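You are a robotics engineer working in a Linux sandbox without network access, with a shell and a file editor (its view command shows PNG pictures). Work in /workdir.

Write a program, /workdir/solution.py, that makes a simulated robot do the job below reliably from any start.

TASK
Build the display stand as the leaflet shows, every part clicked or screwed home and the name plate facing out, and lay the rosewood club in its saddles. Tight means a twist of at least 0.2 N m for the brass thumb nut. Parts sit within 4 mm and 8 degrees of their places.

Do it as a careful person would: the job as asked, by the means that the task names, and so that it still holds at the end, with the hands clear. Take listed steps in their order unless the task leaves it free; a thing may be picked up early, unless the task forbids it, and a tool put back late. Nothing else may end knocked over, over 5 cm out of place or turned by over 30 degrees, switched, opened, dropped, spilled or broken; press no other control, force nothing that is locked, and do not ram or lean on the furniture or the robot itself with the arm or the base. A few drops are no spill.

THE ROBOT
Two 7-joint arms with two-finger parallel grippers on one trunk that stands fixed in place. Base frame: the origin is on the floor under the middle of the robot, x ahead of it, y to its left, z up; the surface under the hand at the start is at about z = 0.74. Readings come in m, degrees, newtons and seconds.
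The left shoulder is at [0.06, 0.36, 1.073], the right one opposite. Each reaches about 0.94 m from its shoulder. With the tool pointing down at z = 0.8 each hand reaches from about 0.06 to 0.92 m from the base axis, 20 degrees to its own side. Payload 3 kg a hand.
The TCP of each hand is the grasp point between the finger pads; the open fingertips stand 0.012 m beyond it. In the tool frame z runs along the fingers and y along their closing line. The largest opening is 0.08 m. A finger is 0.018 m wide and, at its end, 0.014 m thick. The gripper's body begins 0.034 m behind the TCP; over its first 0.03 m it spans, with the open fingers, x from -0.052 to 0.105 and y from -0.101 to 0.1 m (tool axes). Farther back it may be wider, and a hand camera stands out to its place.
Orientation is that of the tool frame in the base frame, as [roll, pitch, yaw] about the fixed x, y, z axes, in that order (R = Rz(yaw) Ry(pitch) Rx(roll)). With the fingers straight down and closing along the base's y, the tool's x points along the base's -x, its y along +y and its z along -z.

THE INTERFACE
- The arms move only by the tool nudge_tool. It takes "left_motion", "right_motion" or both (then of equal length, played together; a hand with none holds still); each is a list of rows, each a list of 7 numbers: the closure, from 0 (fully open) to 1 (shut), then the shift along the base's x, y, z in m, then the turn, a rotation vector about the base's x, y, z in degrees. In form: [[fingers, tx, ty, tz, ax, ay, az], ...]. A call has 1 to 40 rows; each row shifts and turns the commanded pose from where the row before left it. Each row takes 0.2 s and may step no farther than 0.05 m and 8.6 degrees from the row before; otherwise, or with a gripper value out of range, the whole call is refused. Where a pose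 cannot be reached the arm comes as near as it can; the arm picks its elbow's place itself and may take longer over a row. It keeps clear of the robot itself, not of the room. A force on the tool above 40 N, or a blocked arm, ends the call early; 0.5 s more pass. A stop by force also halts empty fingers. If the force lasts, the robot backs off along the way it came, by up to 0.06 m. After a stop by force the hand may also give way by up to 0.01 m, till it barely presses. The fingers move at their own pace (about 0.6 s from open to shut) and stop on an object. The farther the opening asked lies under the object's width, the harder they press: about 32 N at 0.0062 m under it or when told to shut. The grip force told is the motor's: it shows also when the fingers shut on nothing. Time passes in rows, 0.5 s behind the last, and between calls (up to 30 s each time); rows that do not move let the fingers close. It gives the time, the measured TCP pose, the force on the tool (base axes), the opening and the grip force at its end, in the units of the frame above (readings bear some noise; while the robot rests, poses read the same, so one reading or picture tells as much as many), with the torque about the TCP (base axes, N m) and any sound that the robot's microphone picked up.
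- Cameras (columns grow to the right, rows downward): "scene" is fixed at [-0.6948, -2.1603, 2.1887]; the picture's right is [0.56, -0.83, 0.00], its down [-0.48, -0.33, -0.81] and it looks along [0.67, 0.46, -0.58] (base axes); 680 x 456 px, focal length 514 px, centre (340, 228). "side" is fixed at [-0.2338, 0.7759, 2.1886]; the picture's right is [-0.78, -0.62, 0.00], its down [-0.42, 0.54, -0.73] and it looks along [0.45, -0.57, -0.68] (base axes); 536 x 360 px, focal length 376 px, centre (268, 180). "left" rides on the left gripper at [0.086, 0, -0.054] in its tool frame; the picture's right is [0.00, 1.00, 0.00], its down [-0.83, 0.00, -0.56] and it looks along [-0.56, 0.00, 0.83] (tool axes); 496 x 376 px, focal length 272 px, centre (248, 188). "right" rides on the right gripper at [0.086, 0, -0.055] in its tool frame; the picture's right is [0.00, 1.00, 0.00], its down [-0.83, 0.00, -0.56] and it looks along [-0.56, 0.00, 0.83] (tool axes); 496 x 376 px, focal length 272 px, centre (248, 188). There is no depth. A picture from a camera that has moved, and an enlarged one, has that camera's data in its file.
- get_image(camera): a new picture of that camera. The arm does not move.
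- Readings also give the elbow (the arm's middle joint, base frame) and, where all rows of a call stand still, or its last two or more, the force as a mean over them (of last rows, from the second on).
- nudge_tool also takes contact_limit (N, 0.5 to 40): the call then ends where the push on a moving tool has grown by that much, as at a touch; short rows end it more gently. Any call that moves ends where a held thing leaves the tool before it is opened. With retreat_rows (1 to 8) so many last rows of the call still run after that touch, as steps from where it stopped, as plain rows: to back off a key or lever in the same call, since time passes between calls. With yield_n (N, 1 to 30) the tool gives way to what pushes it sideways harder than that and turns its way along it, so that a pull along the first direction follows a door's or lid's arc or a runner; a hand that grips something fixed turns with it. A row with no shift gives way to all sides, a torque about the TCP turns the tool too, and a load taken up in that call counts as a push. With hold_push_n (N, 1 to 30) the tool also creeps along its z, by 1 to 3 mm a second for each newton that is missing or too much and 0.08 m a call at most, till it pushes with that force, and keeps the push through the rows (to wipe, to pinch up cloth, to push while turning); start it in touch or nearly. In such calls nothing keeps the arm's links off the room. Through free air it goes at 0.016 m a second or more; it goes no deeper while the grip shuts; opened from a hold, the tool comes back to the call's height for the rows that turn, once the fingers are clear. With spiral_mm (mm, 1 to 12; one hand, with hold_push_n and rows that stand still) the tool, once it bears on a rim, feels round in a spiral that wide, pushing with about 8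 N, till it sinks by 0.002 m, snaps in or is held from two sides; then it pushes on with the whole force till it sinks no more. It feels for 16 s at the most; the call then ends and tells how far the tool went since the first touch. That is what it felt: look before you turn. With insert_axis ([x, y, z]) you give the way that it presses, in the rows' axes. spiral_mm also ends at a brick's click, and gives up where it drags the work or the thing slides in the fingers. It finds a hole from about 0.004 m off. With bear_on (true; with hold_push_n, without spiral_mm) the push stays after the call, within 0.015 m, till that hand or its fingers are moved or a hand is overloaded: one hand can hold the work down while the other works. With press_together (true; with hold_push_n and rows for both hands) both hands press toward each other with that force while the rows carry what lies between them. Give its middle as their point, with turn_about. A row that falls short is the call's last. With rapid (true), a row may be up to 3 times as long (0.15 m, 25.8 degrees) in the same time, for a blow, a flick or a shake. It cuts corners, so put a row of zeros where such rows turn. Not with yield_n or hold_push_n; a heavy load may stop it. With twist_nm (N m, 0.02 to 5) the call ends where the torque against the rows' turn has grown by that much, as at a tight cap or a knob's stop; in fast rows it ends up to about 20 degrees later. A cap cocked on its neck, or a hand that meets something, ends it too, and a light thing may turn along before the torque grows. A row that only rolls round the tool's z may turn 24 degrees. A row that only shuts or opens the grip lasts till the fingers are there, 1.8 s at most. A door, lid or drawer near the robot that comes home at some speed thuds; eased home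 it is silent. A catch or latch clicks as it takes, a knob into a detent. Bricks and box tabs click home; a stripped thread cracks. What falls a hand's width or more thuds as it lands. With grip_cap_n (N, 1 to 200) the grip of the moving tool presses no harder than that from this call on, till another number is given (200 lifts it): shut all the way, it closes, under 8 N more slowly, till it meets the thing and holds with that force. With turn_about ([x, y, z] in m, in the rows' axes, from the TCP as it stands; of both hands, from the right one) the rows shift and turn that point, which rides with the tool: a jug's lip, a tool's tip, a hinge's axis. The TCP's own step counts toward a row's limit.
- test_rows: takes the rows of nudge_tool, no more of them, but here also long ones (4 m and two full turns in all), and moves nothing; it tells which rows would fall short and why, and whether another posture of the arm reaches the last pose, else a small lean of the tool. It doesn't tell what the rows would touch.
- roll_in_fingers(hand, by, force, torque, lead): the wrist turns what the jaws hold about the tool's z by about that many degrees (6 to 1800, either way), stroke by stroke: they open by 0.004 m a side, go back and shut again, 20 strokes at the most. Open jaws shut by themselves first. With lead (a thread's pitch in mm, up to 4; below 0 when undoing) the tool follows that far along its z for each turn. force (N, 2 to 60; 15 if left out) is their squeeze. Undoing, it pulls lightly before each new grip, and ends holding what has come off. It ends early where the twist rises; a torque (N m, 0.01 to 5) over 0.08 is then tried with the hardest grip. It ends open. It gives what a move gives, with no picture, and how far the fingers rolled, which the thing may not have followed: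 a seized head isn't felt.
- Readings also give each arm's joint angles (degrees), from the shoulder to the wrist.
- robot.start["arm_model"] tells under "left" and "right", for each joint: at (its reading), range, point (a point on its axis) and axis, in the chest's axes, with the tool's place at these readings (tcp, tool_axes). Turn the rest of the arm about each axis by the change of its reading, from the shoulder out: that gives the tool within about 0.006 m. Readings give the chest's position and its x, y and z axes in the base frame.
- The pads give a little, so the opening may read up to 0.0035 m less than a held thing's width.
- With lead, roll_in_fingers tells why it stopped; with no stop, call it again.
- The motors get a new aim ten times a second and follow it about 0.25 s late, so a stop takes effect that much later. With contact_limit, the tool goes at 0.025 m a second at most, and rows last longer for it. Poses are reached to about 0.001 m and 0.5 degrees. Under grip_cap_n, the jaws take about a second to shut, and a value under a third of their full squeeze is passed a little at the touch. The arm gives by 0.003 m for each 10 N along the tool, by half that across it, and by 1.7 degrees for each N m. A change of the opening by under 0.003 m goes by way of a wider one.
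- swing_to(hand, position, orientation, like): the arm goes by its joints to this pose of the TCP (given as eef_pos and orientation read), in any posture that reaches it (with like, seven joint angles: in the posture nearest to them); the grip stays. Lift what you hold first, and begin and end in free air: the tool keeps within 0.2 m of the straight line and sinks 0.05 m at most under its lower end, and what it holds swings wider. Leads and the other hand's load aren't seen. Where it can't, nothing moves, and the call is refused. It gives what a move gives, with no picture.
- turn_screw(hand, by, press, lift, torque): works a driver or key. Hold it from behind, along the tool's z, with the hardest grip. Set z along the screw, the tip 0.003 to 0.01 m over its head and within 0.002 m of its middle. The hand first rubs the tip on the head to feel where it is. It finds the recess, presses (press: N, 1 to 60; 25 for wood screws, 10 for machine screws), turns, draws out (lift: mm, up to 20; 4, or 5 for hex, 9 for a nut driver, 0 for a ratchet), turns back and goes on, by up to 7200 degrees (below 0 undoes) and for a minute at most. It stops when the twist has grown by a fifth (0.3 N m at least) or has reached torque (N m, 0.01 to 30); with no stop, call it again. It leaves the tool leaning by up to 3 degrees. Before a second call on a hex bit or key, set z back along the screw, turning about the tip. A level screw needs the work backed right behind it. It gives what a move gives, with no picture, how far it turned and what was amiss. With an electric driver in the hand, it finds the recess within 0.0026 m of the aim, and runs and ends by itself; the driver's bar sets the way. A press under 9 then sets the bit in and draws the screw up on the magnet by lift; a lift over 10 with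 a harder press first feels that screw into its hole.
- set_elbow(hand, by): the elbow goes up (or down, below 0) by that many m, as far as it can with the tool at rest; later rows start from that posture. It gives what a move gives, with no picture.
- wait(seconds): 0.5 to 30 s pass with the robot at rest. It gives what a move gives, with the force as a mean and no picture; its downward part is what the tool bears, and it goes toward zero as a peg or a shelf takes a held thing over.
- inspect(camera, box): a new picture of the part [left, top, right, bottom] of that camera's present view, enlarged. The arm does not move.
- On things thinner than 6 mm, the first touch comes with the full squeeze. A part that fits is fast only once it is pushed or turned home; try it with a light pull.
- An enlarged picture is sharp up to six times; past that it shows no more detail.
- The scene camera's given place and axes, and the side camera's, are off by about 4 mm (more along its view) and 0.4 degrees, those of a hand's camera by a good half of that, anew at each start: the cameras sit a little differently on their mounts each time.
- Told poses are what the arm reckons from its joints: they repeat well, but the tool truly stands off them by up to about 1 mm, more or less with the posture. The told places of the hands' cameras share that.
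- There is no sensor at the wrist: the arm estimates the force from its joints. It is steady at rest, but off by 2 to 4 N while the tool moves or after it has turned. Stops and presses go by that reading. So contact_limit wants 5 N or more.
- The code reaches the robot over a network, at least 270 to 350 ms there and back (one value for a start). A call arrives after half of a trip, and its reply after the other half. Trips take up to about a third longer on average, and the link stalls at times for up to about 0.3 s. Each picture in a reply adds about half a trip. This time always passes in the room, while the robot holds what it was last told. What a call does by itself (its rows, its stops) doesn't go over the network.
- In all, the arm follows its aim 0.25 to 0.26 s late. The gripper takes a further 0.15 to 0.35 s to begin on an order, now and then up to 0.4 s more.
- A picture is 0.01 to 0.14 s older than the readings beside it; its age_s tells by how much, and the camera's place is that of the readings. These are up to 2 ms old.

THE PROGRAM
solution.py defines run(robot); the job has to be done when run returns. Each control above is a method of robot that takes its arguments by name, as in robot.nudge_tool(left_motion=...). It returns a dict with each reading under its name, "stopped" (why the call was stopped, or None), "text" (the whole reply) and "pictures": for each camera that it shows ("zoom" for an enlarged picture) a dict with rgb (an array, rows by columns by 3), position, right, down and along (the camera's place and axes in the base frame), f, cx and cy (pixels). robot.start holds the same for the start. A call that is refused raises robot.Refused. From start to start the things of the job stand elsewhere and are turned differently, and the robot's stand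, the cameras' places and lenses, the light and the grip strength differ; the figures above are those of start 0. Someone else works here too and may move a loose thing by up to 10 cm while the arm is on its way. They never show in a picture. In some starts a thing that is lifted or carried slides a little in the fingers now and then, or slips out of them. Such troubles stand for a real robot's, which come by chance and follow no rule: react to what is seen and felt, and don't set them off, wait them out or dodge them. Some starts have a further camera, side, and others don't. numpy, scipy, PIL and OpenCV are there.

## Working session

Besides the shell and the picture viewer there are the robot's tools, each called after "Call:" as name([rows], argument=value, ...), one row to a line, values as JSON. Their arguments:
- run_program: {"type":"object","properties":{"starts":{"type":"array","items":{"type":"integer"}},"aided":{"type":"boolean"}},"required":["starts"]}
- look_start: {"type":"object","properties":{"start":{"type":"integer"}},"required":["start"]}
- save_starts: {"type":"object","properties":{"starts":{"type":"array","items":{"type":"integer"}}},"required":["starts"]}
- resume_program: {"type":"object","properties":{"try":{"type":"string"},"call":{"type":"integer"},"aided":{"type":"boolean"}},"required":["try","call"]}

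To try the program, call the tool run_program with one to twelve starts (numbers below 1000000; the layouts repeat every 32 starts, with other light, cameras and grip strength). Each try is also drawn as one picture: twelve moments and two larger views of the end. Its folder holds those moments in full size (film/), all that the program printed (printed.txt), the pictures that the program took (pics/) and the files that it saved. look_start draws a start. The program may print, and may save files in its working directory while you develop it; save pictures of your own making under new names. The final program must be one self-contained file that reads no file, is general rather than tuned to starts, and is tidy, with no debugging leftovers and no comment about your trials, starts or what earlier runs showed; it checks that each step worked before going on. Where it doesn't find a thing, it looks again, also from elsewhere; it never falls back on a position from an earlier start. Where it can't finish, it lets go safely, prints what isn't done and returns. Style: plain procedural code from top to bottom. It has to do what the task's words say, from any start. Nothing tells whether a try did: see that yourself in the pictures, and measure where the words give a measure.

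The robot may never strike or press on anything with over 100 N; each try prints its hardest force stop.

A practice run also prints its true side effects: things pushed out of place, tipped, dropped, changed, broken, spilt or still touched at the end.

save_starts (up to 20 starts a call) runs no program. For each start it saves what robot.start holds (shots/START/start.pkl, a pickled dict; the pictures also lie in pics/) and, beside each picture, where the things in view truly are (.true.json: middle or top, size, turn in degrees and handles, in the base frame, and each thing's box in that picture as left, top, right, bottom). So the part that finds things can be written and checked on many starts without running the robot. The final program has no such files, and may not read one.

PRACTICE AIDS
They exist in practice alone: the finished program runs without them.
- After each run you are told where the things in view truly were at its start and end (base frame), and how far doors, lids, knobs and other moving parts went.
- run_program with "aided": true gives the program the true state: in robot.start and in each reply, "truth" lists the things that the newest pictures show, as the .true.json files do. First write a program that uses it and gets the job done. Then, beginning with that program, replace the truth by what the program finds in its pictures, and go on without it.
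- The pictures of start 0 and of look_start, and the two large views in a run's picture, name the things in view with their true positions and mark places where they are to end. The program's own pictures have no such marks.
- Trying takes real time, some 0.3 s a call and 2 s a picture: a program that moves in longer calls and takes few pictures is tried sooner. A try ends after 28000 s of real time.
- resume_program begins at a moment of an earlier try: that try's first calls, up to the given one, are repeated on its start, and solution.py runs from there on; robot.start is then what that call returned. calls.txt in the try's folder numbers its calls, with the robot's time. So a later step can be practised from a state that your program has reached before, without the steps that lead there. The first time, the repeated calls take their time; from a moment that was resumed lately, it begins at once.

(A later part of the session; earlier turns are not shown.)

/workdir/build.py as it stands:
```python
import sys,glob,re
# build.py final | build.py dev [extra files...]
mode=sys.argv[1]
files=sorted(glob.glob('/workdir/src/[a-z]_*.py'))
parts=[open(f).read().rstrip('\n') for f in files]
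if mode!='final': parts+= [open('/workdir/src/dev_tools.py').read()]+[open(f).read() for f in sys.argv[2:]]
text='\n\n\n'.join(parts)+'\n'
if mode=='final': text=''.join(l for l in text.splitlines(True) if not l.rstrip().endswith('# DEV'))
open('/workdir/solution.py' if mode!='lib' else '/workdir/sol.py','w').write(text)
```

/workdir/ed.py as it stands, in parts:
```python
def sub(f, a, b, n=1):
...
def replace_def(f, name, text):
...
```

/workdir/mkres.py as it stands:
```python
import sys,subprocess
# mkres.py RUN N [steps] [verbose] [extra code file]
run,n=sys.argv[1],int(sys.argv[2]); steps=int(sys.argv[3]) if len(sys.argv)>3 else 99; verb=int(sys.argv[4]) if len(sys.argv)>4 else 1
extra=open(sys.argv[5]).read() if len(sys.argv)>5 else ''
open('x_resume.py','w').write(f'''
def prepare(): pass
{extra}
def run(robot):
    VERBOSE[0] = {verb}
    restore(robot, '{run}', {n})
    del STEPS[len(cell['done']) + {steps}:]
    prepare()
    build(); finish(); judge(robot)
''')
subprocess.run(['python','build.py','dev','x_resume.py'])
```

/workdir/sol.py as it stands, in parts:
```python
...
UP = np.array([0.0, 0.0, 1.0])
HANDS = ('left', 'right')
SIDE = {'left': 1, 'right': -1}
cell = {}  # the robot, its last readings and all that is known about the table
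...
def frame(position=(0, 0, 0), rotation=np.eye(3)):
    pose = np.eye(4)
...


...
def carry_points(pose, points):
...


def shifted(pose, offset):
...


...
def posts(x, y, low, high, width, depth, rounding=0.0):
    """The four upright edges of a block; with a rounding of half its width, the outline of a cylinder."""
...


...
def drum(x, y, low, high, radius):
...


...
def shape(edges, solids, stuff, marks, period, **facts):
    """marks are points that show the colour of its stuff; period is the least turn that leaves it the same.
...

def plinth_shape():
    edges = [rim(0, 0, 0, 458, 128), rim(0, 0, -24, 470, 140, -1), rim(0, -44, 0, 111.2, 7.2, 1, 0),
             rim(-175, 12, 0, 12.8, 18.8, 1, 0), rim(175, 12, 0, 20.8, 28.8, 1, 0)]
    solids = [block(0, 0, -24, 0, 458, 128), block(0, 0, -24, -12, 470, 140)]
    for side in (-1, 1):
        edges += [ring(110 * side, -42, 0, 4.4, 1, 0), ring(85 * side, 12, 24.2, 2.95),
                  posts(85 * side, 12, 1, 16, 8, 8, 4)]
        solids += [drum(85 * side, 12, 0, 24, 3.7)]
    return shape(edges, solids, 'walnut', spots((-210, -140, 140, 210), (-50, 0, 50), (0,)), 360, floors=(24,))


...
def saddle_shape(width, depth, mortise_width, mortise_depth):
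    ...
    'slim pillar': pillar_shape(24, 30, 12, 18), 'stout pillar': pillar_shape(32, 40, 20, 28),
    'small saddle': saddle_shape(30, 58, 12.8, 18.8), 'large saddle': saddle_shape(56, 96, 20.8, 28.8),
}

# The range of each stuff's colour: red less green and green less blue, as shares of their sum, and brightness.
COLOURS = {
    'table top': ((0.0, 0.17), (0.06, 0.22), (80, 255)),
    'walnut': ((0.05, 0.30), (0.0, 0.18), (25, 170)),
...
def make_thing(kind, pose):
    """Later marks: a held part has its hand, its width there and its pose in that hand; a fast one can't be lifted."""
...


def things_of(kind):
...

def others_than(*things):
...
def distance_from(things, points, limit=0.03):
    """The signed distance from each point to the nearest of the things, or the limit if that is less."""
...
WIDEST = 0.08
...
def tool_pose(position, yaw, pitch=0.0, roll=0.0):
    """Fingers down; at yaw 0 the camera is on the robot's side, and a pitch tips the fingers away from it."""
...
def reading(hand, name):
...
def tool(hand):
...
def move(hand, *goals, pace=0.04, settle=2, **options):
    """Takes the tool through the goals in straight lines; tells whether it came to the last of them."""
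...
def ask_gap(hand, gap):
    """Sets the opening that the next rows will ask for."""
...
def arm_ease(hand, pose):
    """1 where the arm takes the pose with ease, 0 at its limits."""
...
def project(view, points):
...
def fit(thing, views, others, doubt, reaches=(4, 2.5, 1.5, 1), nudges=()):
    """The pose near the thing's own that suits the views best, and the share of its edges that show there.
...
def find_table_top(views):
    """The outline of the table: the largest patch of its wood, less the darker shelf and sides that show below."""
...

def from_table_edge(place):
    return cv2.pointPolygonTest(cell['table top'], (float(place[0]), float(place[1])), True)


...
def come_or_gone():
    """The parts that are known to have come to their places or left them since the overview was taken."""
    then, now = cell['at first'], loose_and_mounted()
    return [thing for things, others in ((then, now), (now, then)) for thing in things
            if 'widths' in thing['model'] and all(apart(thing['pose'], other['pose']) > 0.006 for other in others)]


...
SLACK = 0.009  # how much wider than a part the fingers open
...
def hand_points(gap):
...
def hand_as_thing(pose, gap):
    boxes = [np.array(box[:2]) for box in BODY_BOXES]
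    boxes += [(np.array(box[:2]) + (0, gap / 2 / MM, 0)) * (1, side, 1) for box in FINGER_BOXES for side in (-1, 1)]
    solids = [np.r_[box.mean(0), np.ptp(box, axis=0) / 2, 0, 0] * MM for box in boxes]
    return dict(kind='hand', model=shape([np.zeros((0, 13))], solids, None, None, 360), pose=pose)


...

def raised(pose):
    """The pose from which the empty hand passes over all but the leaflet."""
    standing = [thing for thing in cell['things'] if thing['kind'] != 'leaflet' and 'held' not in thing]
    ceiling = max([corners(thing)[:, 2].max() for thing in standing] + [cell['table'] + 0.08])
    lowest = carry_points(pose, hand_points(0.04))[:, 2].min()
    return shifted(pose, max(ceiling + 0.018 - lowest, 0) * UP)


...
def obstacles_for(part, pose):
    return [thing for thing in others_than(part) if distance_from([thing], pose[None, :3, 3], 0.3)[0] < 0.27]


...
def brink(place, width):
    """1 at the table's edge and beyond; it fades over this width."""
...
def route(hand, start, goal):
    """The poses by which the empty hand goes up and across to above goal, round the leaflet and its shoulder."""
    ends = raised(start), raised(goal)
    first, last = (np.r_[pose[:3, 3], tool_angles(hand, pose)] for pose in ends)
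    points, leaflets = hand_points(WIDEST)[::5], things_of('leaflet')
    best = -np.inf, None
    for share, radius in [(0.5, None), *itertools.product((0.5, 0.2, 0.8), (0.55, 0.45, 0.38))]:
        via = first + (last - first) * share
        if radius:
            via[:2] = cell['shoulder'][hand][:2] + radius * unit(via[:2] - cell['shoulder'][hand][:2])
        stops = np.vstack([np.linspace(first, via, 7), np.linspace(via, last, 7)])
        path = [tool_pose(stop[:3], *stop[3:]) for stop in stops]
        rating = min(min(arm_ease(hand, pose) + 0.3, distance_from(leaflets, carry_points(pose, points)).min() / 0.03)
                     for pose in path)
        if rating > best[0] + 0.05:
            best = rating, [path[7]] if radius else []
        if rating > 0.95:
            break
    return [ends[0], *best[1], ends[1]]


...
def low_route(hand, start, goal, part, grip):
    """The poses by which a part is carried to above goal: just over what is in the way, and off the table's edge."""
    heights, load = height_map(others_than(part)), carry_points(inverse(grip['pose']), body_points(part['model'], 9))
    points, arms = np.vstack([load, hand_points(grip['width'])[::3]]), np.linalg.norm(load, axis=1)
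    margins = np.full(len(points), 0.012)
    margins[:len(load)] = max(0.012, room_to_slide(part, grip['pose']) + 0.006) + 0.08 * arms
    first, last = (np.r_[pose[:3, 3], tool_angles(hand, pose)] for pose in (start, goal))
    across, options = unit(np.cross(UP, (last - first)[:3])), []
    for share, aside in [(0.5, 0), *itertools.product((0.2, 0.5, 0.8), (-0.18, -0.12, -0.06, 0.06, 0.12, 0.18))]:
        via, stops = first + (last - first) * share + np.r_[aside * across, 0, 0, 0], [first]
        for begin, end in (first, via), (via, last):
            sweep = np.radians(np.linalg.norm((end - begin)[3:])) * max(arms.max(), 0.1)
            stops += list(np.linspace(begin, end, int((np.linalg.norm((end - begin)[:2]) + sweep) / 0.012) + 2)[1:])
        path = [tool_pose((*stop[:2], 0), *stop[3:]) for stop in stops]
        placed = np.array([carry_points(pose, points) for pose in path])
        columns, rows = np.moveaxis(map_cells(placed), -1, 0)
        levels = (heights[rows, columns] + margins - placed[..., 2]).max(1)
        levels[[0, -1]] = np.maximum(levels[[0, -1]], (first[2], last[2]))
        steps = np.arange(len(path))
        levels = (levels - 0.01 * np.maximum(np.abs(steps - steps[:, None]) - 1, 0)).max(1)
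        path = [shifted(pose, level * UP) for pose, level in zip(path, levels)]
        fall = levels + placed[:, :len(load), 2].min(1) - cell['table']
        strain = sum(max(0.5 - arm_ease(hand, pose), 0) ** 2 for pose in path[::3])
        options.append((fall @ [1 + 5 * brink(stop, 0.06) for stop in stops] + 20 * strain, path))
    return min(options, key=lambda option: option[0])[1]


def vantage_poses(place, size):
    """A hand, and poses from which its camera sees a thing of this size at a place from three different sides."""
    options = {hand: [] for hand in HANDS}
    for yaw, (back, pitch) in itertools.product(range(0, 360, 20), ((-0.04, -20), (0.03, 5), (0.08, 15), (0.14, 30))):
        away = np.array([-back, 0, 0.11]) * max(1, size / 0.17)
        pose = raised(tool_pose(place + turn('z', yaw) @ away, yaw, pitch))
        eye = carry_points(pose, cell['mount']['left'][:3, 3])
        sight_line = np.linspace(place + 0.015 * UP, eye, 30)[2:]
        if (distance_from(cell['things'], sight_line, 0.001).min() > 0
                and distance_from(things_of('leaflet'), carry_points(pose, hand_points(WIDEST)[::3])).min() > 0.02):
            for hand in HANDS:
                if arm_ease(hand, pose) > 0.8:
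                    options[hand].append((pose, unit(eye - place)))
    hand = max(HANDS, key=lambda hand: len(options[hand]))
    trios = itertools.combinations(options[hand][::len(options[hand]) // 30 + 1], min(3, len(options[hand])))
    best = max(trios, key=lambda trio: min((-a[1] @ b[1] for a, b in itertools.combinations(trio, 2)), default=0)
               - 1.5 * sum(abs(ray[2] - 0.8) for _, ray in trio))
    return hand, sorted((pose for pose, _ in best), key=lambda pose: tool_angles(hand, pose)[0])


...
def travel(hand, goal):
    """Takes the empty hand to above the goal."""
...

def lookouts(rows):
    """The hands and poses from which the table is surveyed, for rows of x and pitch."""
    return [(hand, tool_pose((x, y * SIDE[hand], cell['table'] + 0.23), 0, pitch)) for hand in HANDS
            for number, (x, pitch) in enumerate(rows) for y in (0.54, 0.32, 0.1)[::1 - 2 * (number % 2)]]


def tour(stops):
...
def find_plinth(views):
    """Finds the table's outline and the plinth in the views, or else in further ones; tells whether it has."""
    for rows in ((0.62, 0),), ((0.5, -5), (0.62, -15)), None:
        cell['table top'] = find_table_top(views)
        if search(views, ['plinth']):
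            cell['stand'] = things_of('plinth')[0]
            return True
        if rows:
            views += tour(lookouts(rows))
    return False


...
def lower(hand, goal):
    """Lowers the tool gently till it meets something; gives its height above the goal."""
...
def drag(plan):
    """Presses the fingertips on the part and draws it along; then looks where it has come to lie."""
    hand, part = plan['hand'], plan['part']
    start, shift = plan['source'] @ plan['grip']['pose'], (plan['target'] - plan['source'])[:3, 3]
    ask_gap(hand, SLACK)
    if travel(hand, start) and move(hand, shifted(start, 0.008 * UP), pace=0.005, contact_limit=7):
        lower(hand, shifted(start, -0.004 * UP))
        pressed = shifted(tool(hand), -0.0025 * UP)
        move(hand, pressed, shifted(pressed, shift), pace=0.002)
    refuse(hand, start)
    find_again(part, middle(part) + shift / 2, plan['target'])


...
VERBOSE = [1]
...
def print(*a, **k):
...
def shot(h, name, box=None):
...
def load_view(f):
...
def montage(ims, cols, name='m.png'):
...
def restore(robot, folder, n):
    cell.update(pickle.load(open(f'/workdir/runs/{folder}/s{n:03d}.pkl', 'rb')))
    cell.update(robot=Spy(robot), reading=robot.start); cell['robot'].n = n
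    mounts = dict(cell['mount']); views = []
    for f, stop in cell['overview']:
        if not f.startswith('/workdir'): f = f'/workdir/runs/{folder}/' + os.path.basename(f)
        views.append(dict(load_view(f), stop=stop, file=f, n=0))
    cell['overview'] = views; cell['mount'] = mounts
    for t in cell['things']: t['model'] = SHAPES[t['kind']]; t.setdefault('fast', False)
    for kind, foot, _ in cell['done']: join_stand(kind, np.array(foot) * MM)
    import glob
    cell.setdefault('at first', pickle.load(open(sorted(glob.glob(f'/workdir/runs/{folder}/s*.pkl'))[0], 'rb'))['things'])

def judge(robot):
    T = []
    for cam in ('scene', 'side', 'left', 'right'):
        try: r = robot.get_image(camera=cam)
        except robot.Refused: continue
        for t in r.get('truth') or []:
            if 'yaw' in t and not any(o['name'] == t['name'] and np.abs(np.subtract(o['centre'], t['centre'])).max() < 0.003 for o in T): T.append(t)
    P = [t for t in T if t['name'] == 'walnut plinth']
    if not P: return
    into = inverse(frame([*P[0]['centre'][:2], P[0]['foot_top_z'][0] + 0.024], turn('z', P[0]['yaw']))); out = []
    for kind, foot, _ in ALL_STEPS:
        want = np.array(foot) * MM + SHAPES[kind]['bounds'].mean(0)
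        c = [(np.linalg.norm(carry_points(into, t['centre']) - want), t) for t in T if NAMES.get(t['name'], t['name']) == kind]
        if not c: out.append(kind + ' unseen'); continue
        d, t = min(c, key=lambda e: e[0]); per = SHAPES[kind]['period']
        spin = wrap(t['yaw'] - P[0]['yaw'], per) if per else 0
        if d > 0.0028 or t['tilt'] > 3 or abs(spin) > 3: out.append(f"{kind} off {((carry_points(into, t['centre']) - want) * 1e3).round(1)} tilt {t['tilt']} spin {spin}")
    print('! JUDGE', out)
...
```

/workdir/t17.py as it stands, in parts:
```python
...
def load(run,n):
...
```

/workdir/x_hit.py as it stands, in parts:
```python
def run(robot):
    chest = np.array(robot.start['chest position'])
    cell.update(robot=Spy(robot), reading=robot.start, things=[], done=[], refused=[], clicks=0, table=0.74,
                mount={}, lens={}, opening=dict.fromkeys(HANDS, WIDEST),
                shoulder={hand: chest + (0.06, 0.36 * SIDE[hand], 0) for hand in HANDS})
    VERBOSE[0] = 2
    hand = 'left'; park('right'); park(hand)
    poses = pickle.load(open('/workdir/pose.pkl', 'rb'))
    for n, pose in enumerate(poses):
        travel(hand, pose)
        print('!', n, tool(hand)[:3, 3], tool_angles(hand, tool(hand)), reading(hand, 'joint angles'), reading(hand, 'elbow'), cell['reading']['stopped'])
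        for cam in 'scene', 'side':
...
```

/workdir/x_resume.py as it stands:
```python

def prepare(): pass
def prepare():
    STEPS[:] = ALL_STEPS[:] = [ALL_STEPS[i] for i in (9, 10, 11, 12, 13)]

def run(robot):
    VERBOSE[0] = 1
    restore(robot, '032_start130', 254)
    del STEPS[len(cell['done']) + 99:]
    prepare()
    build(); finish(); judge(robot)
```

View /workdir/m.png

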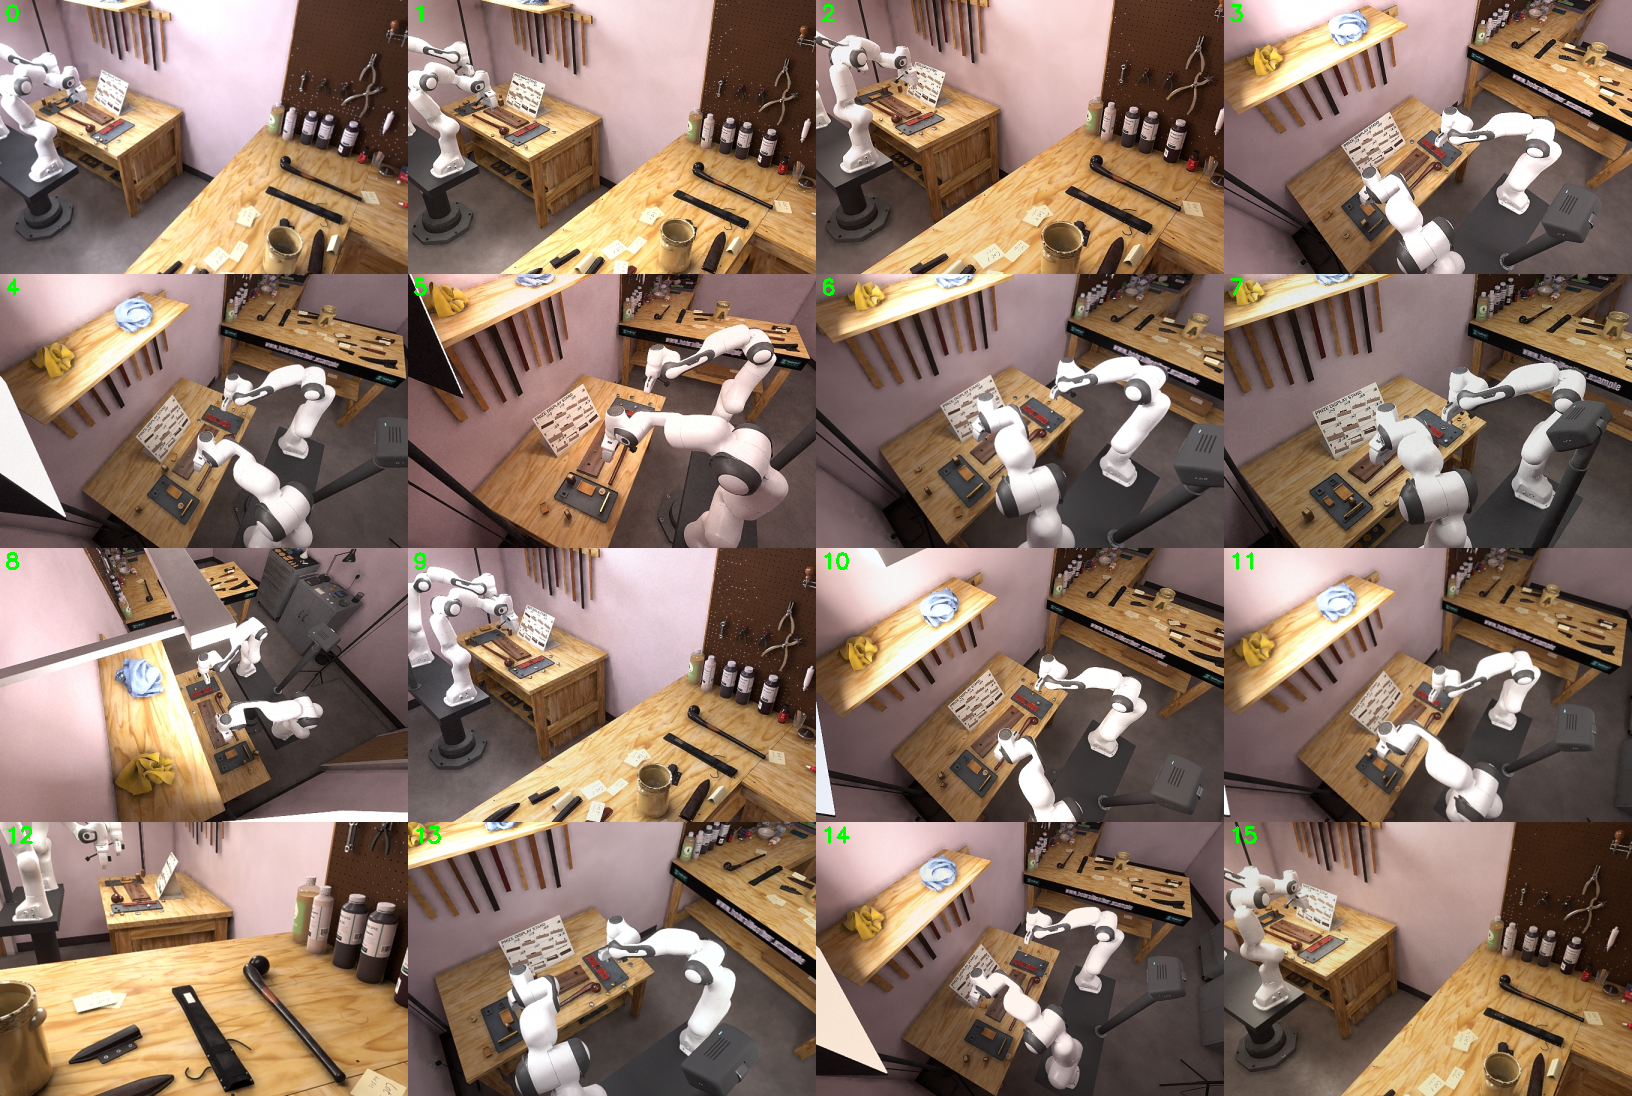

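```bash
cd /workdir && cat t17.py; python build.py lib; cat > t35.py <<'E'
from sol import *
import glob,sys
ims=[]
for run in sorted(glob.glob('runs/037_*')+glob.glob('runs/034_*'))[:20:2]+['runs/034_start161']:
    f=sorted(glob.glob(run+'/s*.pkl'))[0]; s=pickle.load(open(f,'rb'))
    top=s['table top'][:,0]; p=np.array([top[:,0].min()+0.385,top[:,1].max()+0.048])
    vs=[load_view(run+'/'+os.path.basename(f)) for f,stop in s['overview'] if stop[0]=='left' and stop[1][1,3]>0.5]
    v=vs[-1] if vs[-1]['pose'][0,3]<p[0]-0.1 else vs[-2]
    im=v['rgb'][:,:,::-1].copy()
    for u in project(v,[(*p,z) for z in np.arange(0.2,1.1,0.03)]): cv2.circle(im,tuple(u.astype(int).tolist()),2,(0,255,0),-1)
    cv2.putText(im,run[5:]+str(p.round(3)),(5,20),0,0.6,(0,255,0),2); ims.append(im[:300,:330])
montage(ims,4)
E
python t35.py
```

```text
from sol import *
import sys
def load(run,n):
    cell.update(pickle.load(open(f'/workdir/runs/{run}/s{n:03d}.pkl','rb')))
    for t in cell['things']: t['model']=SHAPES[t['kind']]; t.setdefault('fast',False)
    for kind,foot,_ in cell['done']: join_stand(kind,np.array(foot)*MM)
    cell['refused']=[]
def topview(name='m.png',extra=(),sc=900):
    im=np.full((int(1.5*sc),int(1.1*sc),3),255,np.uint8)
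    px=lambda p:np.int32(np.c_[(p[:,0]-0.25)*sc,(0.75-p[:,1])*sc])
    cv2.polylines(im,[px(cell['table top'][:,0])],True,(0,0,0))
    for t in cell['things']:
        for so in t['model']['solids']:
            b=carry_points(t['pose'],so[:3]+FOOTPRINT*(so[3:6]+so[7])); cv2.polylines(im,[cv2.convexHull(px(b))],True,(200,0,0))
    for P in extra:
        for u in px(P): cv2.circle(im,tuple(map(int,u)),1,(0,0,255))
    cv2.imwrite(name,np.rot90(im))
if __name__=='__main__':
    load(sys.argv[1],int(sys.argv[2])); kind,foot,_=STEPS[len(cell['done'])]
    for t in cell['things']: print(t['kind'],t['pose'][:3,3],round(heading(t['pose'][:3,0])),round(lean(t['pose'])))
    for part in things_of(kind):
        seat=cell['stand']['pose']@frame(np.array(foot)*MM); ch=grips(part); per=part['model']['period']
        for nm,pose in (('src',part['pose']),('dst',seat)):
            st=stances(part,pose,ch,per); print(nm,{(h[0],n,round(tool_angles('left',ch[n]['pose'])[1])):round(s['cost'],2) for (h,n),s in st.items()})
        print(len(list(free_spots(part,14,np.eye(3)))), len(stances(part,part['pose'],loose_grips(part),360)))
    topview()
```

View /workdir/m.png

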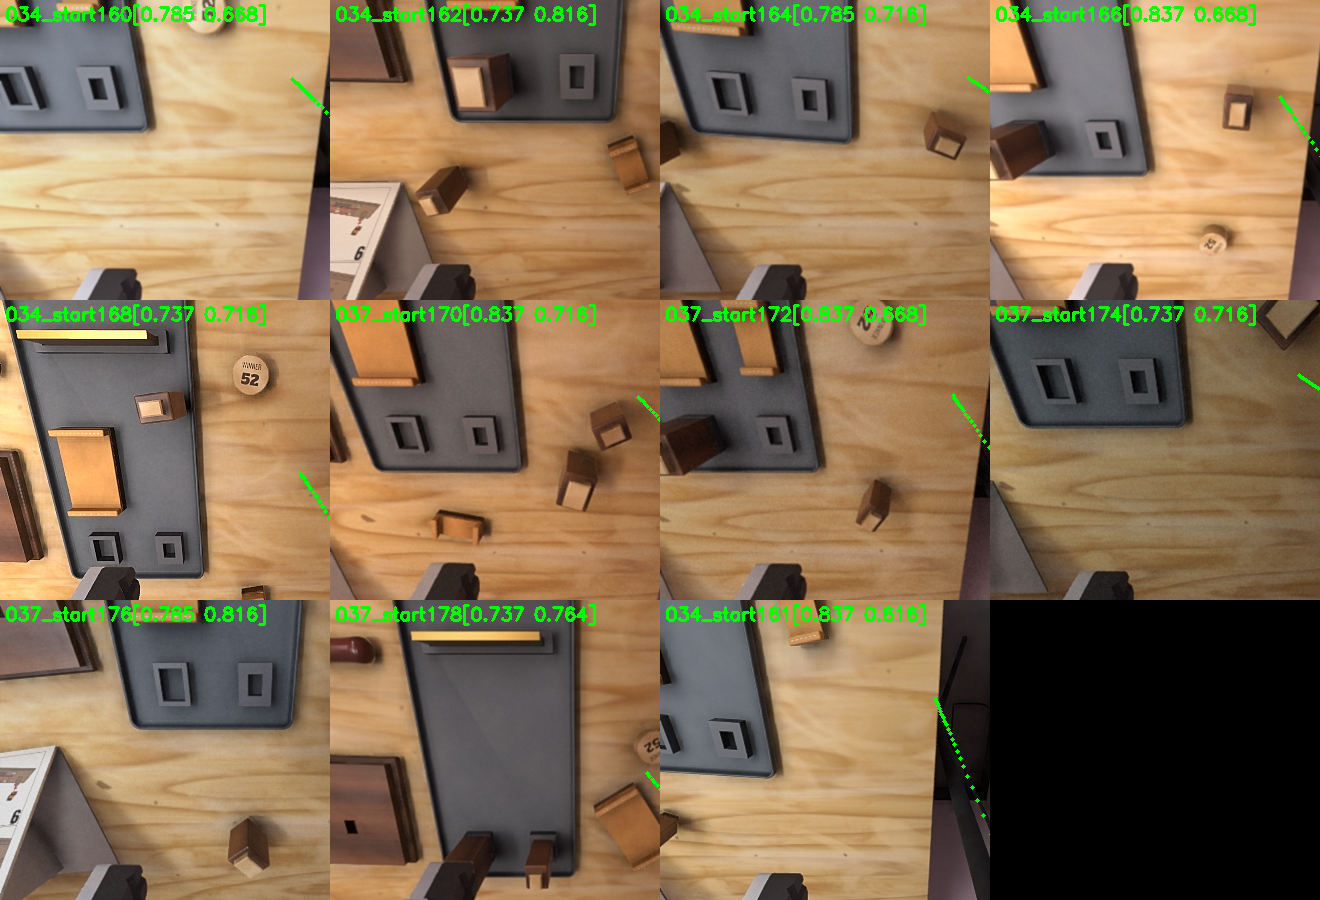

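```bash
cd /workdir && sed -i 's/ims.append(im\[:300,:330\])/ims.append((255*(im[40:,240:]\/255.)**0.55).astype(np.uint8))/; s/(5,20),0,0.6/(245,60),0,0.4/; s/(0,255,0),2); ims/(0,0,255),1); ims/; s/montage(ims,4)/montage(ims,6)/' t35.py && python t35.py
```

```text
(no output)
```

View /workdir/m.png

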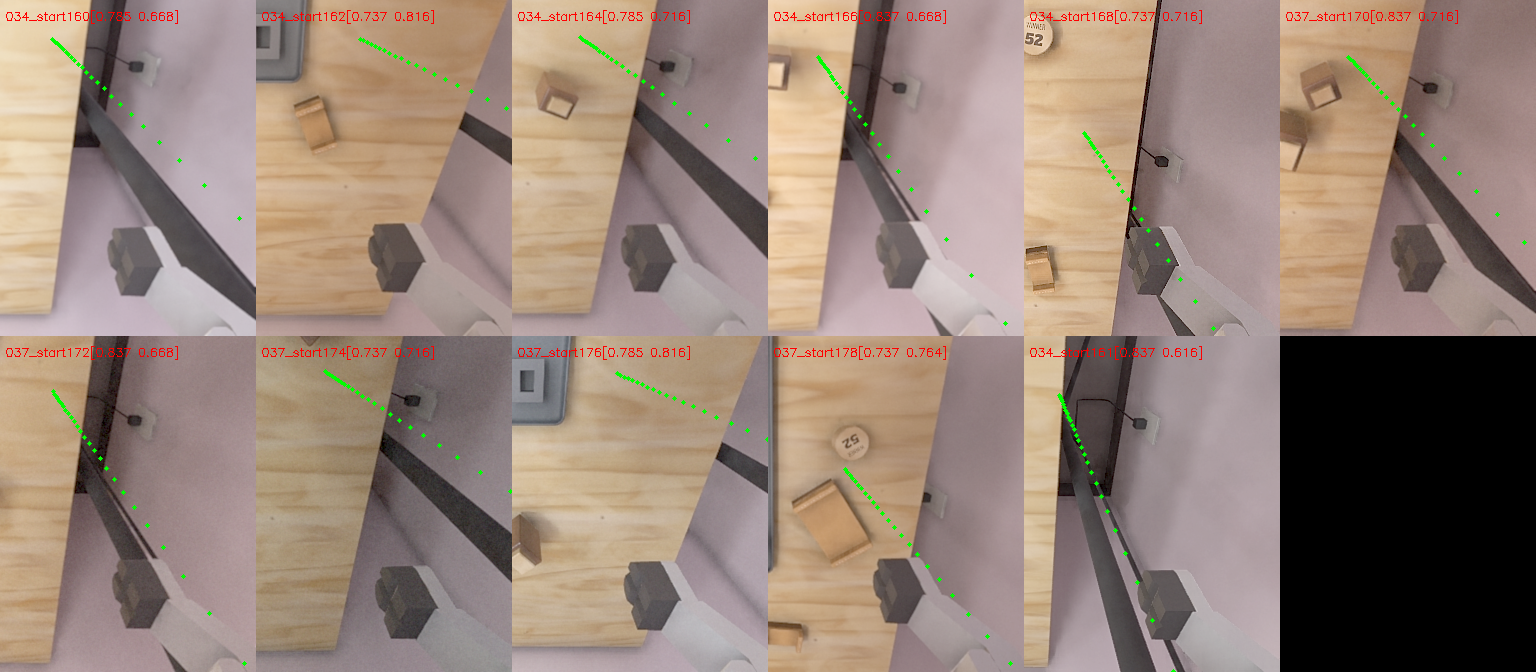

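```bash
cd /workdir && cat > t36.py <<'E'
from sol import *
import glob,sys
for run in ['runs/037_start172','runs/037_start174','runs/034_start161','runs/034_start164','runs/037_start178','runs/037_start176']:
    f=sorted(glob.glob(run+'/s*.pkl'))[0]; s=pickle.load(open(f,'rb'))
    top=s['table top'][:,0]; c=np.array([top[:,0].min(),top[:,1].max()])
    vs=[load_view(run+'/'+os.path.basename(f)) for f,stop in s['overview'] if stop[0]=='left' and stop[1][1,3]>0.3]
    out=[]
    for r in (11,14,17):
        m=shape([posts(0,0,z,z+40,2*r,2*r,r) for z in (10,50,90,130)],[drum(0,0,0,900,r)],None,None,0)
        out+=[(round(sh,2),r,(p[:2,3]-c).round(3)) for x in (0.39,0.42,0.45) for y in (0.02,0.045,0.07) for p,sh in [fit(dict(model=m,pose=frame((*(c+(x,y)),0.74))),vs,[],(20,20,0.01,0.01,0.01,0.01),(15,8,4,2))]]
    print(run,sorted(out,key=lambda e:-e[0])[:3])
E
time python t36.py
```

```text
runs/037_start172 [(0.98, 14, array([0.413, 0.04 ])), (0.98, 17, array([0.448, 0.063])), (0.86, 11, array([0.421, 0.041]))]
runs/037_start174 [(0.87, 11, array([0.415, 0.035])), (0.87, 11, array([0.417, 0.037])), (0.82, 11, array([0.419, 0.039]))]
runs/034_start161 [(0.99, 11, array([0.421, 0.041])), (0.95, 11, array([0.42 , 0.041])), (0.86, 11, array([0.491, 0.094]))]
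runs/034_start164 [(0.84, 11, array([0.421, 0.042])), (0.84, 14, array([0.454, 0.083])), (0.82, 11, array([0.421, 0.043]))]
runs/037_start178 [(1.0, 11, array([0.42 , 0.042])), (0.99, 11, array([0.42 , 0.043])), (0.78, 11, array([0.42 , 0.042]))]
runs/037_start176 [(1.0, 11, array([0.422, 0.044])), (1.0, 14, array([0.42 , 0.045])), (1.0, 17, array([0.417, 0.047]))]
real	0m2.143s
user	0m2.254s
sys	0m0.071s
```

```bash
cd /workdir && cp -r src src_v8 && cat > e4.py <<'E'
from ed import *
sub('b', """    'small saddle': saddle_shape(30, 58, 12.8, 18.8), 'large saddle': saddle_shape(56, 96, 20.8, 28.8),
""", """    'small saddle': saddle_shape(30, 58, 12.8, 18.8), 'large saddle': saddle_shape(56, 96, 20.8, 28.8),
    'lamp': bare_shape([drum(0, 0, -1500, 1500, 25)]),
""")
sub('b', """def plinth_shape():""", """def bare_shape(solids):
    \"\"\"A shape that is only kept clear of.\"\"\"
    return shape([np.zeros((0, 13))], solids, None, None, 360)


def plinth_shape():""")
sub('f', "model=shape([np.zeros((0, 13))], solids, None, None, 360), pose=pose)", "model=bare_shape(solids), pose=pose)")
sub('e', """def from_table_edge(place):""", """def take_in_table(views):
    \"\"\"Notes the table's outline, and keeps room for the lamp whose pole stands by the middle of its left edge.\"\"\"
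    cell['table top'] = top = find_table_top(views)
    cell['beside'] = [make_thing('lamp', frame((top[..., 0].min() + 0.42, top[..., 1].max() + 0.042, cell['table'])))]


def from_table_edge(place):""")
sub('g', """        cell['table top'] = find_table_top(views)
        if search""", """        take_in_table(views)
        if search""")
sub('g', """            cell['table top'] = find_table_top(views)
""", """            take_in_table(views)
""")
replace_def('g', 'lookouts', '''def lookouts(rows):
    """The hands and poses from which the table is surveyed, for rows of x and pitch."""
    leftmost = min((lamp['pose'][1, 3] - 0.15 for lamp in cell['beside']), default=1)
    return [(hand, tool_pose((x, min(y * SIDE[hand], leftmost), cell['table'] + 0.23), 0, pitch)) for hand in HANDS
            for number, (x, pitch) in enumerate(rows) for y in (0.54, 0.32, 0.1)[::1 - 2 * (number % 2)]]
''')
sub('f', """    return [thing for thing in others_than(part) if distance_from([thing], pose[None, :3, 3], 0.3)[0] < 0.27]""",
"""    others = others_than(part) + cell['beside']
    return [thing for thing in others if distance_from([thing], pose[None, :3, 3], 0.3)[0] < 0.27]""")
sub('f', """def raised(pose):
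    \"\"\"The pose from which the empty hand passes over all but the leaflet.\"\"\"""", """def from_tall_things(pose):
    \"\"\"How far the open hand is, up to 0.03, from the things that it can't pass over.\"\"\"
    return distance_from(things_of('leaflet') + cell['beside'], carry_points(pose, hand_points(WIDEST)[::3])).min()


def raised(pose):
    \"\"\"The pose from which the empty hand passes over all but the tall things.\"\"\"""")
sub('f', "round the leaflet and its shoulder", "round tall things and its shoulder")
sub('f', """    points, leaflets = hand_points(WIDEST)[::5], things_of('leaflet')
""", "")
sub('f', """        rating = min(min(arm_ease(hand, pose) + 0.3, distance_from(leaflets, carry_points(pose, points)).min() / 0.03)
                     for pose in path)""", """        rating = min(min(arm_ease(hand, pose) + 0.3, from_tall_things(pose) / 0.03) for pose in path)""")
sub('f', """        if (distance_from(cell['things'], sight_line, 0.001).min() > 0
                and distance_from(things_of('leaflet'), carry_points(pose, hand_points(WIDEST)[::3])).min() > 0.02):""",
"""        if distance_from(cell['things'], sight_line, 0.001).min() > 0 and from_tall_things(pose) > 0.02:""")
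sub('f', """        options.append((fall @ [1 + 5 * brink(stop, 0.06) for stop in stops] + 20 * strain, path))""",
"""        grazing = 0.015 - distance_from(cell['beside'], placed.reshape(-1, 3), 0.015).reshape(len(path), -1).min(1)
        cost = fall @ [1 + 5 * brink(stop, 0.06) for stop in stops] + 20 * strain + 200 * grazing.sum()
        options.append((cost, path))""")
sub('h', "things=[], done=[], refused=[], clicks=0, table=0.74,", "things=[], beside=[], done=[], refused=[], clicks=0, table=0.74,")
sub('dev', "    cell['overview'] = views; cell['mount'] = mounts\n", "    cell['overview'] = views; cell['mount'] = mounts; add_lamp()\n")
sub('dev', "def judge(robot):", """def add_lamp():
    top = cell['table top']; cell['beside'] = [make_thing('lamp', frame((top[..., 0].min() + 0.42, top[..., 1].max() + 0.042, cell['table'])))]
def judge(robot):""")
E
cat ed.py; python e4.py && sed -i "s/    cell\['refused'\]=\[\]/    cell['refused']=[]; add_lamp()/" t17.py && python build.py lib; grep -n -A12 "snapshot 159" runs/037_start177/log.txt | cut -c1-260; grep -n "drag\|passed its limit" runs/037_start177/log.txt | cut -c1-220
```

```text
def sub(f, a, b, n=1):
    f = f if '/' in f else __import__('glob').glob(f'/workdir/src/{f}_*.py')[0]
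    s = open(f).read(); assert s.count(a) >= 1, (f, a); assert n == 0 or s.count(a) == 1, ('many', f, a)
    open(f, 'w').write(s.replace(a, b))
def replace_def(f, name, text):
    import re
    f = f if '/' in f else __import__('glob').glob(f'/workdir/src/{f}_*.py')[0]
    s = open(f).read()
    m = re.search(r'^def ' + name + r'\(.*?(?=^\S|\Z)', s[s.index('def ' + name + '('):] if False else s, re.S | re.M)
    start = m.start(); rest = s[start:]
    m2 = re.search(r'\n\n\n(?=\S)', rest); end = start + (m2.start() if m2 else len(rest))
    open(f, 'w').write(s[:start] + text.strip('\n') + (s[end:] if m2 else '\n'))
72:   snapshot 159 
73-  plan right drag 0.5 [ 0.4876 -0.2932  0.7522] [90.  0. -0.] [ 0.5136 -0.2782  0.7522] [90.  0. -0.] 179
74-    #164 429.5 19:28 nudge r contac=6 [ 487.1 -293.5  765.6] F [ 0.2 -0.1 -0.3] gap 10.0 | stopped in row 8 (right hand): TOUCH
75-    #165 431.7 19:30 nudge r  [ 492.9 -290.2  765.4] F [-0.4  2.4  0. ] gap 9.9 | stopped in row 8 (right hand): the force on the tool passed its limit at 40 N (the readings are from after the stop)
76-      recognise washer v67 share 0.69 rating 141.68 moved [26.   8.8  0.4] [ -0.1   0.7 -36. ]
77-! examine washer [ 0.5006 -0.2857] (array([ 0.4897, -0.2916,  0.752 ]), 179)
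78-   snapshot 171 
79-  plan right drag 0.55 [ 0.4897 -0.2916  0.752 ] [60.  0. -0.] [ 0.5197 -0.2916  0.752 ] [60.  0. -0.] 179
80-    #176 485.8 20:33 nudge r contac=6 [ 489.2 -291.5  765.4] F [-0.8 -0.2  1.4] gap 9.2 | stopped in row 7 (right hand): TOUCH
81-    #177 487.9 20:35 nudge r  [ 494.1 -291.3  765.2] F [-0.8  1.2  1.4] gap 9.1 | stopped in row 7 (right hand): the force on the tool passed its limit at 40 N (the readings are from after the stop)
82-        truth silver washer [0.491, -0.291, 0.748] yaw -108.0 tilt 180
83-      recognise washer v70 share 0.70 rating 141.54 moved [ 2.7 28.7  0.4] [  0.6  -0.2 -96. ]
84-! examine washer [ 0.5046 -0.2917] (array([ 0.4908, -0.2914,  0.752 ]), 179)
73:  plan right drag 0.5 [ 0.4876 -0.2932  0.7522] [90.  0. -0.] [ 0.5136 -0.2782  0.7522] [90.  0. -0.] 179
75:    #165 431.7 19:30 nudge r  [ 492.9 -290.2  765.4] F [-0.4  2.4  0. ] gap 9.9 | stopped in row 8 (right hand): the force on the tool passed its limit at 40 N (the readings are from after the stop)
79:  plan right drag 0.55 [ 0.4897 -0.2916  0.752 ] [60.  0. -0.] [ 0.5197 -0.2916  0.752 ] [60.  0. -0.] 179
81:    #177 487.9 20:35 nudge r  [ 494.1 -291.3  765.2] F [-0.8  1.2  1.4] gap 9.1 | stopped in row 7 (right hand): the force on the tool passed its limit at 40 N (the readings are from after the stop)
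86:  plan right drag 0.52 [ 0.4908 -0.2914  0.752 ] [120.  -0.  -0.] [ 0.5208 -0.2914  0.752 ] [120.  -0.  -0.] 179
88:    #189 543.5 21:47 nudge r  [ 494.4 -291.3  765.5] F [-0.9  0.4  0.4] gap 9.3 | stopped in row 6 (right hand): the force on the tool passed its limit at 40 N (the readings are from after the stop)
92:  plan right drag 0.6 [ 0.491  -0.2914  0.7521] [-30.   0.   0.] [ 0.521  -0.2914  0.7521] [-30.   0.   0.] 179
94:    #201 606.1 23:09 nudge r  [ 496.8 -291.9  765.4] F [ 2.7 -0.7  0.1] gap 8.5 | stopped in row 7 (right hand): the force on the tool passed its limit at 40 N (the readings are from after the stop)
98:  plan right drag 0.66 [ 0.493  -0.2915  0.752 ] [-60.  -0.  -0.] [ 0.523  -0.2915  0.752 ] [-60.  -0.  -0.] 179
100:    #213 667.4 24:34 nudge r  [ 498.6 -290.3  765.3] F [0.7 0.4 0. ] gap 9.9 | stopped in row 7 (right hand): the force on the tool passed its limit at 40 N (the readings are from after the stop)
105:  plan right drag 0.49 [ 0.4945 -0.2913  0.7523] [90. -0.  0.] [ 0.5245 -0.2913  0.7523] [90. -0.  0.] 179
111:  plan right drag 0.5 [ 0.5017 -0.2913  0.7518] [60. -0.  0.] [ 0.5277 -0.2763  0.7518] [60. -0.  0.] 180
113:    #237 787.7 27:44 nudge r  [ 505.1 -289.7  765.5] F [-0.2 -2.3 -2.9] gap 9.5 | stopped in row 6 (right hand): the force on the tool passed its limit at 40 N (the readings are from after the stop)
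117:  plan right drag 0.5 [ 0.5027 -0.2904  0.7518] [90.  0. -0.] [ 0.5286 -0.3054  0.7518] [90.  0. -0.] 179
119:    #249 847.1 29:12 nudge r  [ 506.4 -291.5  765.5] F [-0.9  0.7 -1.2] gap 9.2 | stopped in row 6 (right hand): the force on the tool passed its limit at 40 N (the readings are from after the stop)
```

```bash
cd /workdir && cat > e4.py <<'E'
from ed import *
sub('h', """        pressed = shifted(tool(hand), -0.0025 * UP)
        move(hand, pressed, shifted(pressed, shift), pace=0.002)
""", """        move(hand, shifted(tool(hand), shift), pace=0.002, hold_push_n=4)
""")
E
python e4.py && cat > x_drag.py <<'E'
def drag(plan):
    hand, part = plan['hand'], plan['part']
    start, shift = plan['source'] @ plan['grip']['pose'], (plan['target'] - plan['source'])[:3, 3]
    ask_gap(hand, SLACK); VERBOSE[0] = 2
    if travel(hand, start) and move(hand, shifted(start, 0.008 * UP), pace=0.005, contact_limit=7):
        lower(hand, shifted(start, -0.004 * UP))
        shot(hand, 'before')
        for k in range(3):
            move(hand, shifted(tool(hand), shift / 3), pace=0.002, hold_push_n=4)
            print('!', tool(hand)[:3, 3], reading(hand, 'ft_force'), cell['reading']['stopped'])
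            r = shot(hand, f'after{k}')
            print('!', [(t['name'], t['centre'], t['tilt']) for t in r['truth'] if t['name'] in ('silver washer', 'brass tray')])
    move(hand, shifted(tool(hand), 0.02 * UP))
    raise SystemExit
E
python mkres.py 037_start177 159 1 1 x_drag.py
```

```text
(no output)
```

Call:
resume_program(try="037_start177", call=159, aided=true)

```text
start 177: the program ran to its end; ended at 434 s after 13 calls; force stops 0; side effects: none; picture: runs/039_start177/film.png
truly, at the start (base frame, m): walnut plinth middle [0.668, 0.043, 0.764], turned -84.0 degrees; red leather panel middle [0.633, -0.28, 0.755], turned 0.0 degrees; wooden token middle [0.423, 0.42, 0.751], turned 93.0 degrees; silver washer middle [0.482, -0.253, 0.748], turned 164.0 degrees; name plate middle [0.493, 0.402, 0.764], turned -90.0 degrees; silver washer middle [0.864, -0.296, 0.744], turned -21.0 degrees; rosewood club middle [0.496, 0.047, 0.774], turned -89.0 degrees; slim pillar middle [0.544, 0.356, 0.781], turned -83.0 degrees; silver concho middle [0.789, -0.463, 0.753], turned 8.0 degrees; stout pillar middle [0.876, 0.328, 0.777], turned -9.0 degrees; small saddle middle [0.7, 0.536, 0.752], turned -53.0 degrees; large saddle middle [0.623, 0.37, 0.756], turned -90.0 degrees; brass tray middle [0.608, -0.322, 0.747], turned -90.0 degrees; pillar tray middle [0.608, 0.402, 0.748], turned -90.0 degrees
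truly, at the end (base frame, m): walnut plinth middle [0.668, 0.043, 0.764], turned -84.0 degrees; red leather panel middle [0.68, 0.044, 0.768], turned 96.0 degrees; wooden token middle [0.423, 0.42, 0.751], turned 93.0 degrees; silver washer middle [0.499, -0.286, 0.748], turned -108.0 degrees; name plate middle [0.493, 0.402, 0.764], turned -90.0 degrees; silver washer middle [0.69, -0.041, 0.776], turned 45.0 degrees; rosewood club middle [0.496, 0.047, 0.774], turned -89.0 degrees; slim pillar middle [0.544, 0.356, 0.781], turned -83.0 degrees; stout pillar middle [0.876, 0.328, 0.777], turned -9.0 degrees; small saddle middle [0.7, 0.536, 0.752], turned -53.0 degrees; silver concho middle [0.418, -0.311, 0.753], turned -57.0 degrees; large saddle middle [0.623, 0.37, 0.756], turned -90.0 degrees; brass tray middle [0.63, -0.33, 0.747], turned -92.0 degrees; pillar tray middle [0.608, 0.402, 0.748], turned -90.0 degrees; brown carton back bottom flap middle [0.684, -0.045, 0.457], turned to 0.0 degrees (shut 90.0, open 0.0)
truly, parts that move: brown carton back bottom flap turns from 90 (shut) to 0 (open) degrees: 0 at the start, 0 to 0 on the way, 0 at the end; brown carton left bottom flap turns from 90 (shut) to 0 (open) degrees: 0 at the start, 0 to 0 on the way, 0 at the end
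! [ 0.4956 -0.2881  0.7654] [-2.1 -2.2  4. ] None
! [('silver washer', [0.489, -0.293, 0.748], 180), ('silver washer', [0.69, -0.041, 0.776], 0), ('brass tray', [0.63, -0.33, 0.747], 0)]
! [ 0.5047 -0.2834  0.7653] [-1.2 -2.3  3.7] None
! [('silver washer', [0.497, -0.288, 0.748], 180), ('silver washer', [0.69, -0.041, 0.776], 0), ('brass tray', [0.63, -0.33, 0.747], 0)]
! [ 0.5124 -0.2785  0.7653] [ 1.  -1.7  3.4] None
! [('silver washer', [0.499, -0.286, 0.748], 180), ('silver washer', [0.69, -0.041, 0.776], 0), ('brass tray', [0.63, -0.33, 0.747], 0)]
```

```bash
cd /workdir && python -c "
import cv2,numpy as np
r='runs/039_start177/'
cv2.imwrite('m.png',np.hstack([cv2.resize(cv2.imread(r+n+'.png')[170:376,130:366],None,fx=1.7,fy=1.7,interpolation=cv2.INTER_CUBIC) for n in ('before','after0','after1','after2')]))
"; sed -n 22,72p runs/037_start177/log.txt | cut -c1-200 | grep -v "recognise\|carry"
```

```text
  plan right seat 0.0 [ 0.6315 -0.2805  0.751 ] [ 0. -0. -0.] [0.6804 0.0436 0.764 ] [96.  0. -0.] 0
      look panel v25 share 0.94 rating 0.94 moved [0.7 0.5 0. ] [ 0.  -0.  -0.2]
      look panel v26 share 0.87 rating 0.87 moved [ 0.6 -0.2 -0.1] [-0.  0. -0.]
      SLID panel 0.61 0.87
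      held panel v27 share 0.87 rating 0.87 moved [-0.6 -0.1 -4.1] [-0.  0. -0.]
      held panel v29 share 0.88 rating 0.88 moved [ 0. -0. -0.] [ 0.1  0.1 -0. ]
      stand plinth v29 share 0.78 rating 0.78 moved [-0.1 -0.2 -0.5] [ 0.1 -0.2  0.3]
    #70 160.5 14:07 nudge r contac=6 [680.7  44.6 781.4] F [-2.6 -0.7 -0.2] gap 51.3 | stopped in row 16 (right hand): TOUCH
    lowered [0.6 0.  0.2]
    #71 162.6 14:11 nudge r contac=14 [680.8  44.6 781.3] F [1.7 0.1 0.9] gap 51.3 | stopped in row 6 (right hand): TOUCH
    pressed [0.7 0.  0.1]
        truth red leather panel [0.68, 0.044, 0.768] yaw 96.0 tilt 0
      seated panel v31 share 0.92 rating 0.92 moved [-0.1  0.1  0.5] [ 0.4 -0.1  0.4]
STEP washer (85, 12, 8) 165.6 21:14:15
   snapshot 75 
  plan right seat 0.34 [ 0.8631 -0.2966  0.74  ] [-0. 10. -0.] [ 0.6888 -0.0407  0.7718] [66. 10. -0.] 0
      look washer v32 share 0.75 rating 0.75 moved [0.4 0.4 0. ] [-0.  0.  0.]
      look washer v33 share 0.74 rating 0.74 moved [0.6 0.1 0.1] [-0.  0.  0.]
      held washer v34 share 0.76 rating 0.76 moved [ 0.2  0.4 -0. ] [ 0.1  0.1 -0. ]
      stand plinth v34 share 0.71 rating 0.71 moved [ 0.2 -0.2  0.1] [-0.2  0.2  0.1]
      held washer v36 share 0.86 rating 0.86 moved [-0.3 -0.1  0.2] [-0. -0. -0.]
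      stand plinth v36 share 0.69 rating 0.69 moved [-0.1  0.1  0.2] [-0.1  0.   0. ]
    #92 202.7 14:58 nudge r contac=6 [689.4 -41.4 786. ] F [-0.8 -0.7  0. ] gap 34.7 | stopped in row 12 (right hand): TOUCH
    lowered [ 0.3 -0.6  0.6]
    #93 204.7 15:02 nudge r contac=14 [689.3 -41.4 786.1] F [ 0.8 -1.1 -0.1] gap 34.7 | stopped in row 6 (right hand): TOUCH
    pressed [ 0.2 -0.6  0.7]
        truth silver washer [0.69, -0.041, 0.776] yaw 45.0 tilt 0
      stand plinth v37 share 0.74 rating 0.74 moved [ 0.2  0.1 -0.2] [ 0.1 -0.1 -0.1]
      seated washer v38 share 0.87 rating 0.87 moved [-0.1 -1.   0.3] [-0.1 -0.2  0. ]
STEP washer (-85, 12, 8) 208.0 21:15:09
   snapshot 97 
  plan right table 2.39 [ 0.4806 -0.2529  0.744 ] [195. -30.  -0.] [ 0.575 -0.185  0.74 ] [-30. -30.  -0.] 0
      look washer v39 share 0.79 rating 0.79 moved [ 2.2 -0.2  0. ] [-0.  0. -0.]
      look washer v40 share 0.81 rating 0.81 moved [-0.4  0.1  0. ] [-0.  0.  0.]
    short [-0.0004  0.0028  0.0012] [ 0.2496 -0.2605 -0.2997] [-2.8  3.7  4.9]
! SLIPPED washer 108 [ 0.5744 -0.1822  0.7772] 0.0
        truth silver washer [0.488, -0.293, 0.748] yaw -107.0 tilt 180
        truth brass tray [0.63, -0.33, 0.747] yaw -92.0 tilt 0
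! examine washer [ 0.5745 -0.1822] None
    again plinth [ 0.5088  0.3281 -0.1564] (0.67, 0.77)
    again leaflet [-0.4332 -0.3174 -0.5717] (0.81, 0.96)
    again brass tray [ 22.365  -10.8697  -0.2289] (0.66, 0.76)
    again pillar tray [-0.0372  0.8026 -0.6134] (0.68, 0.59)
    again club [-0.0252 -0.0253  0.4886] (0.79, 0.89)
! examine washer [ 0.4865 -0.2934] (array([ 0.4876, -0.2932,  0.7522]), 179)
   snapshot 159 
```

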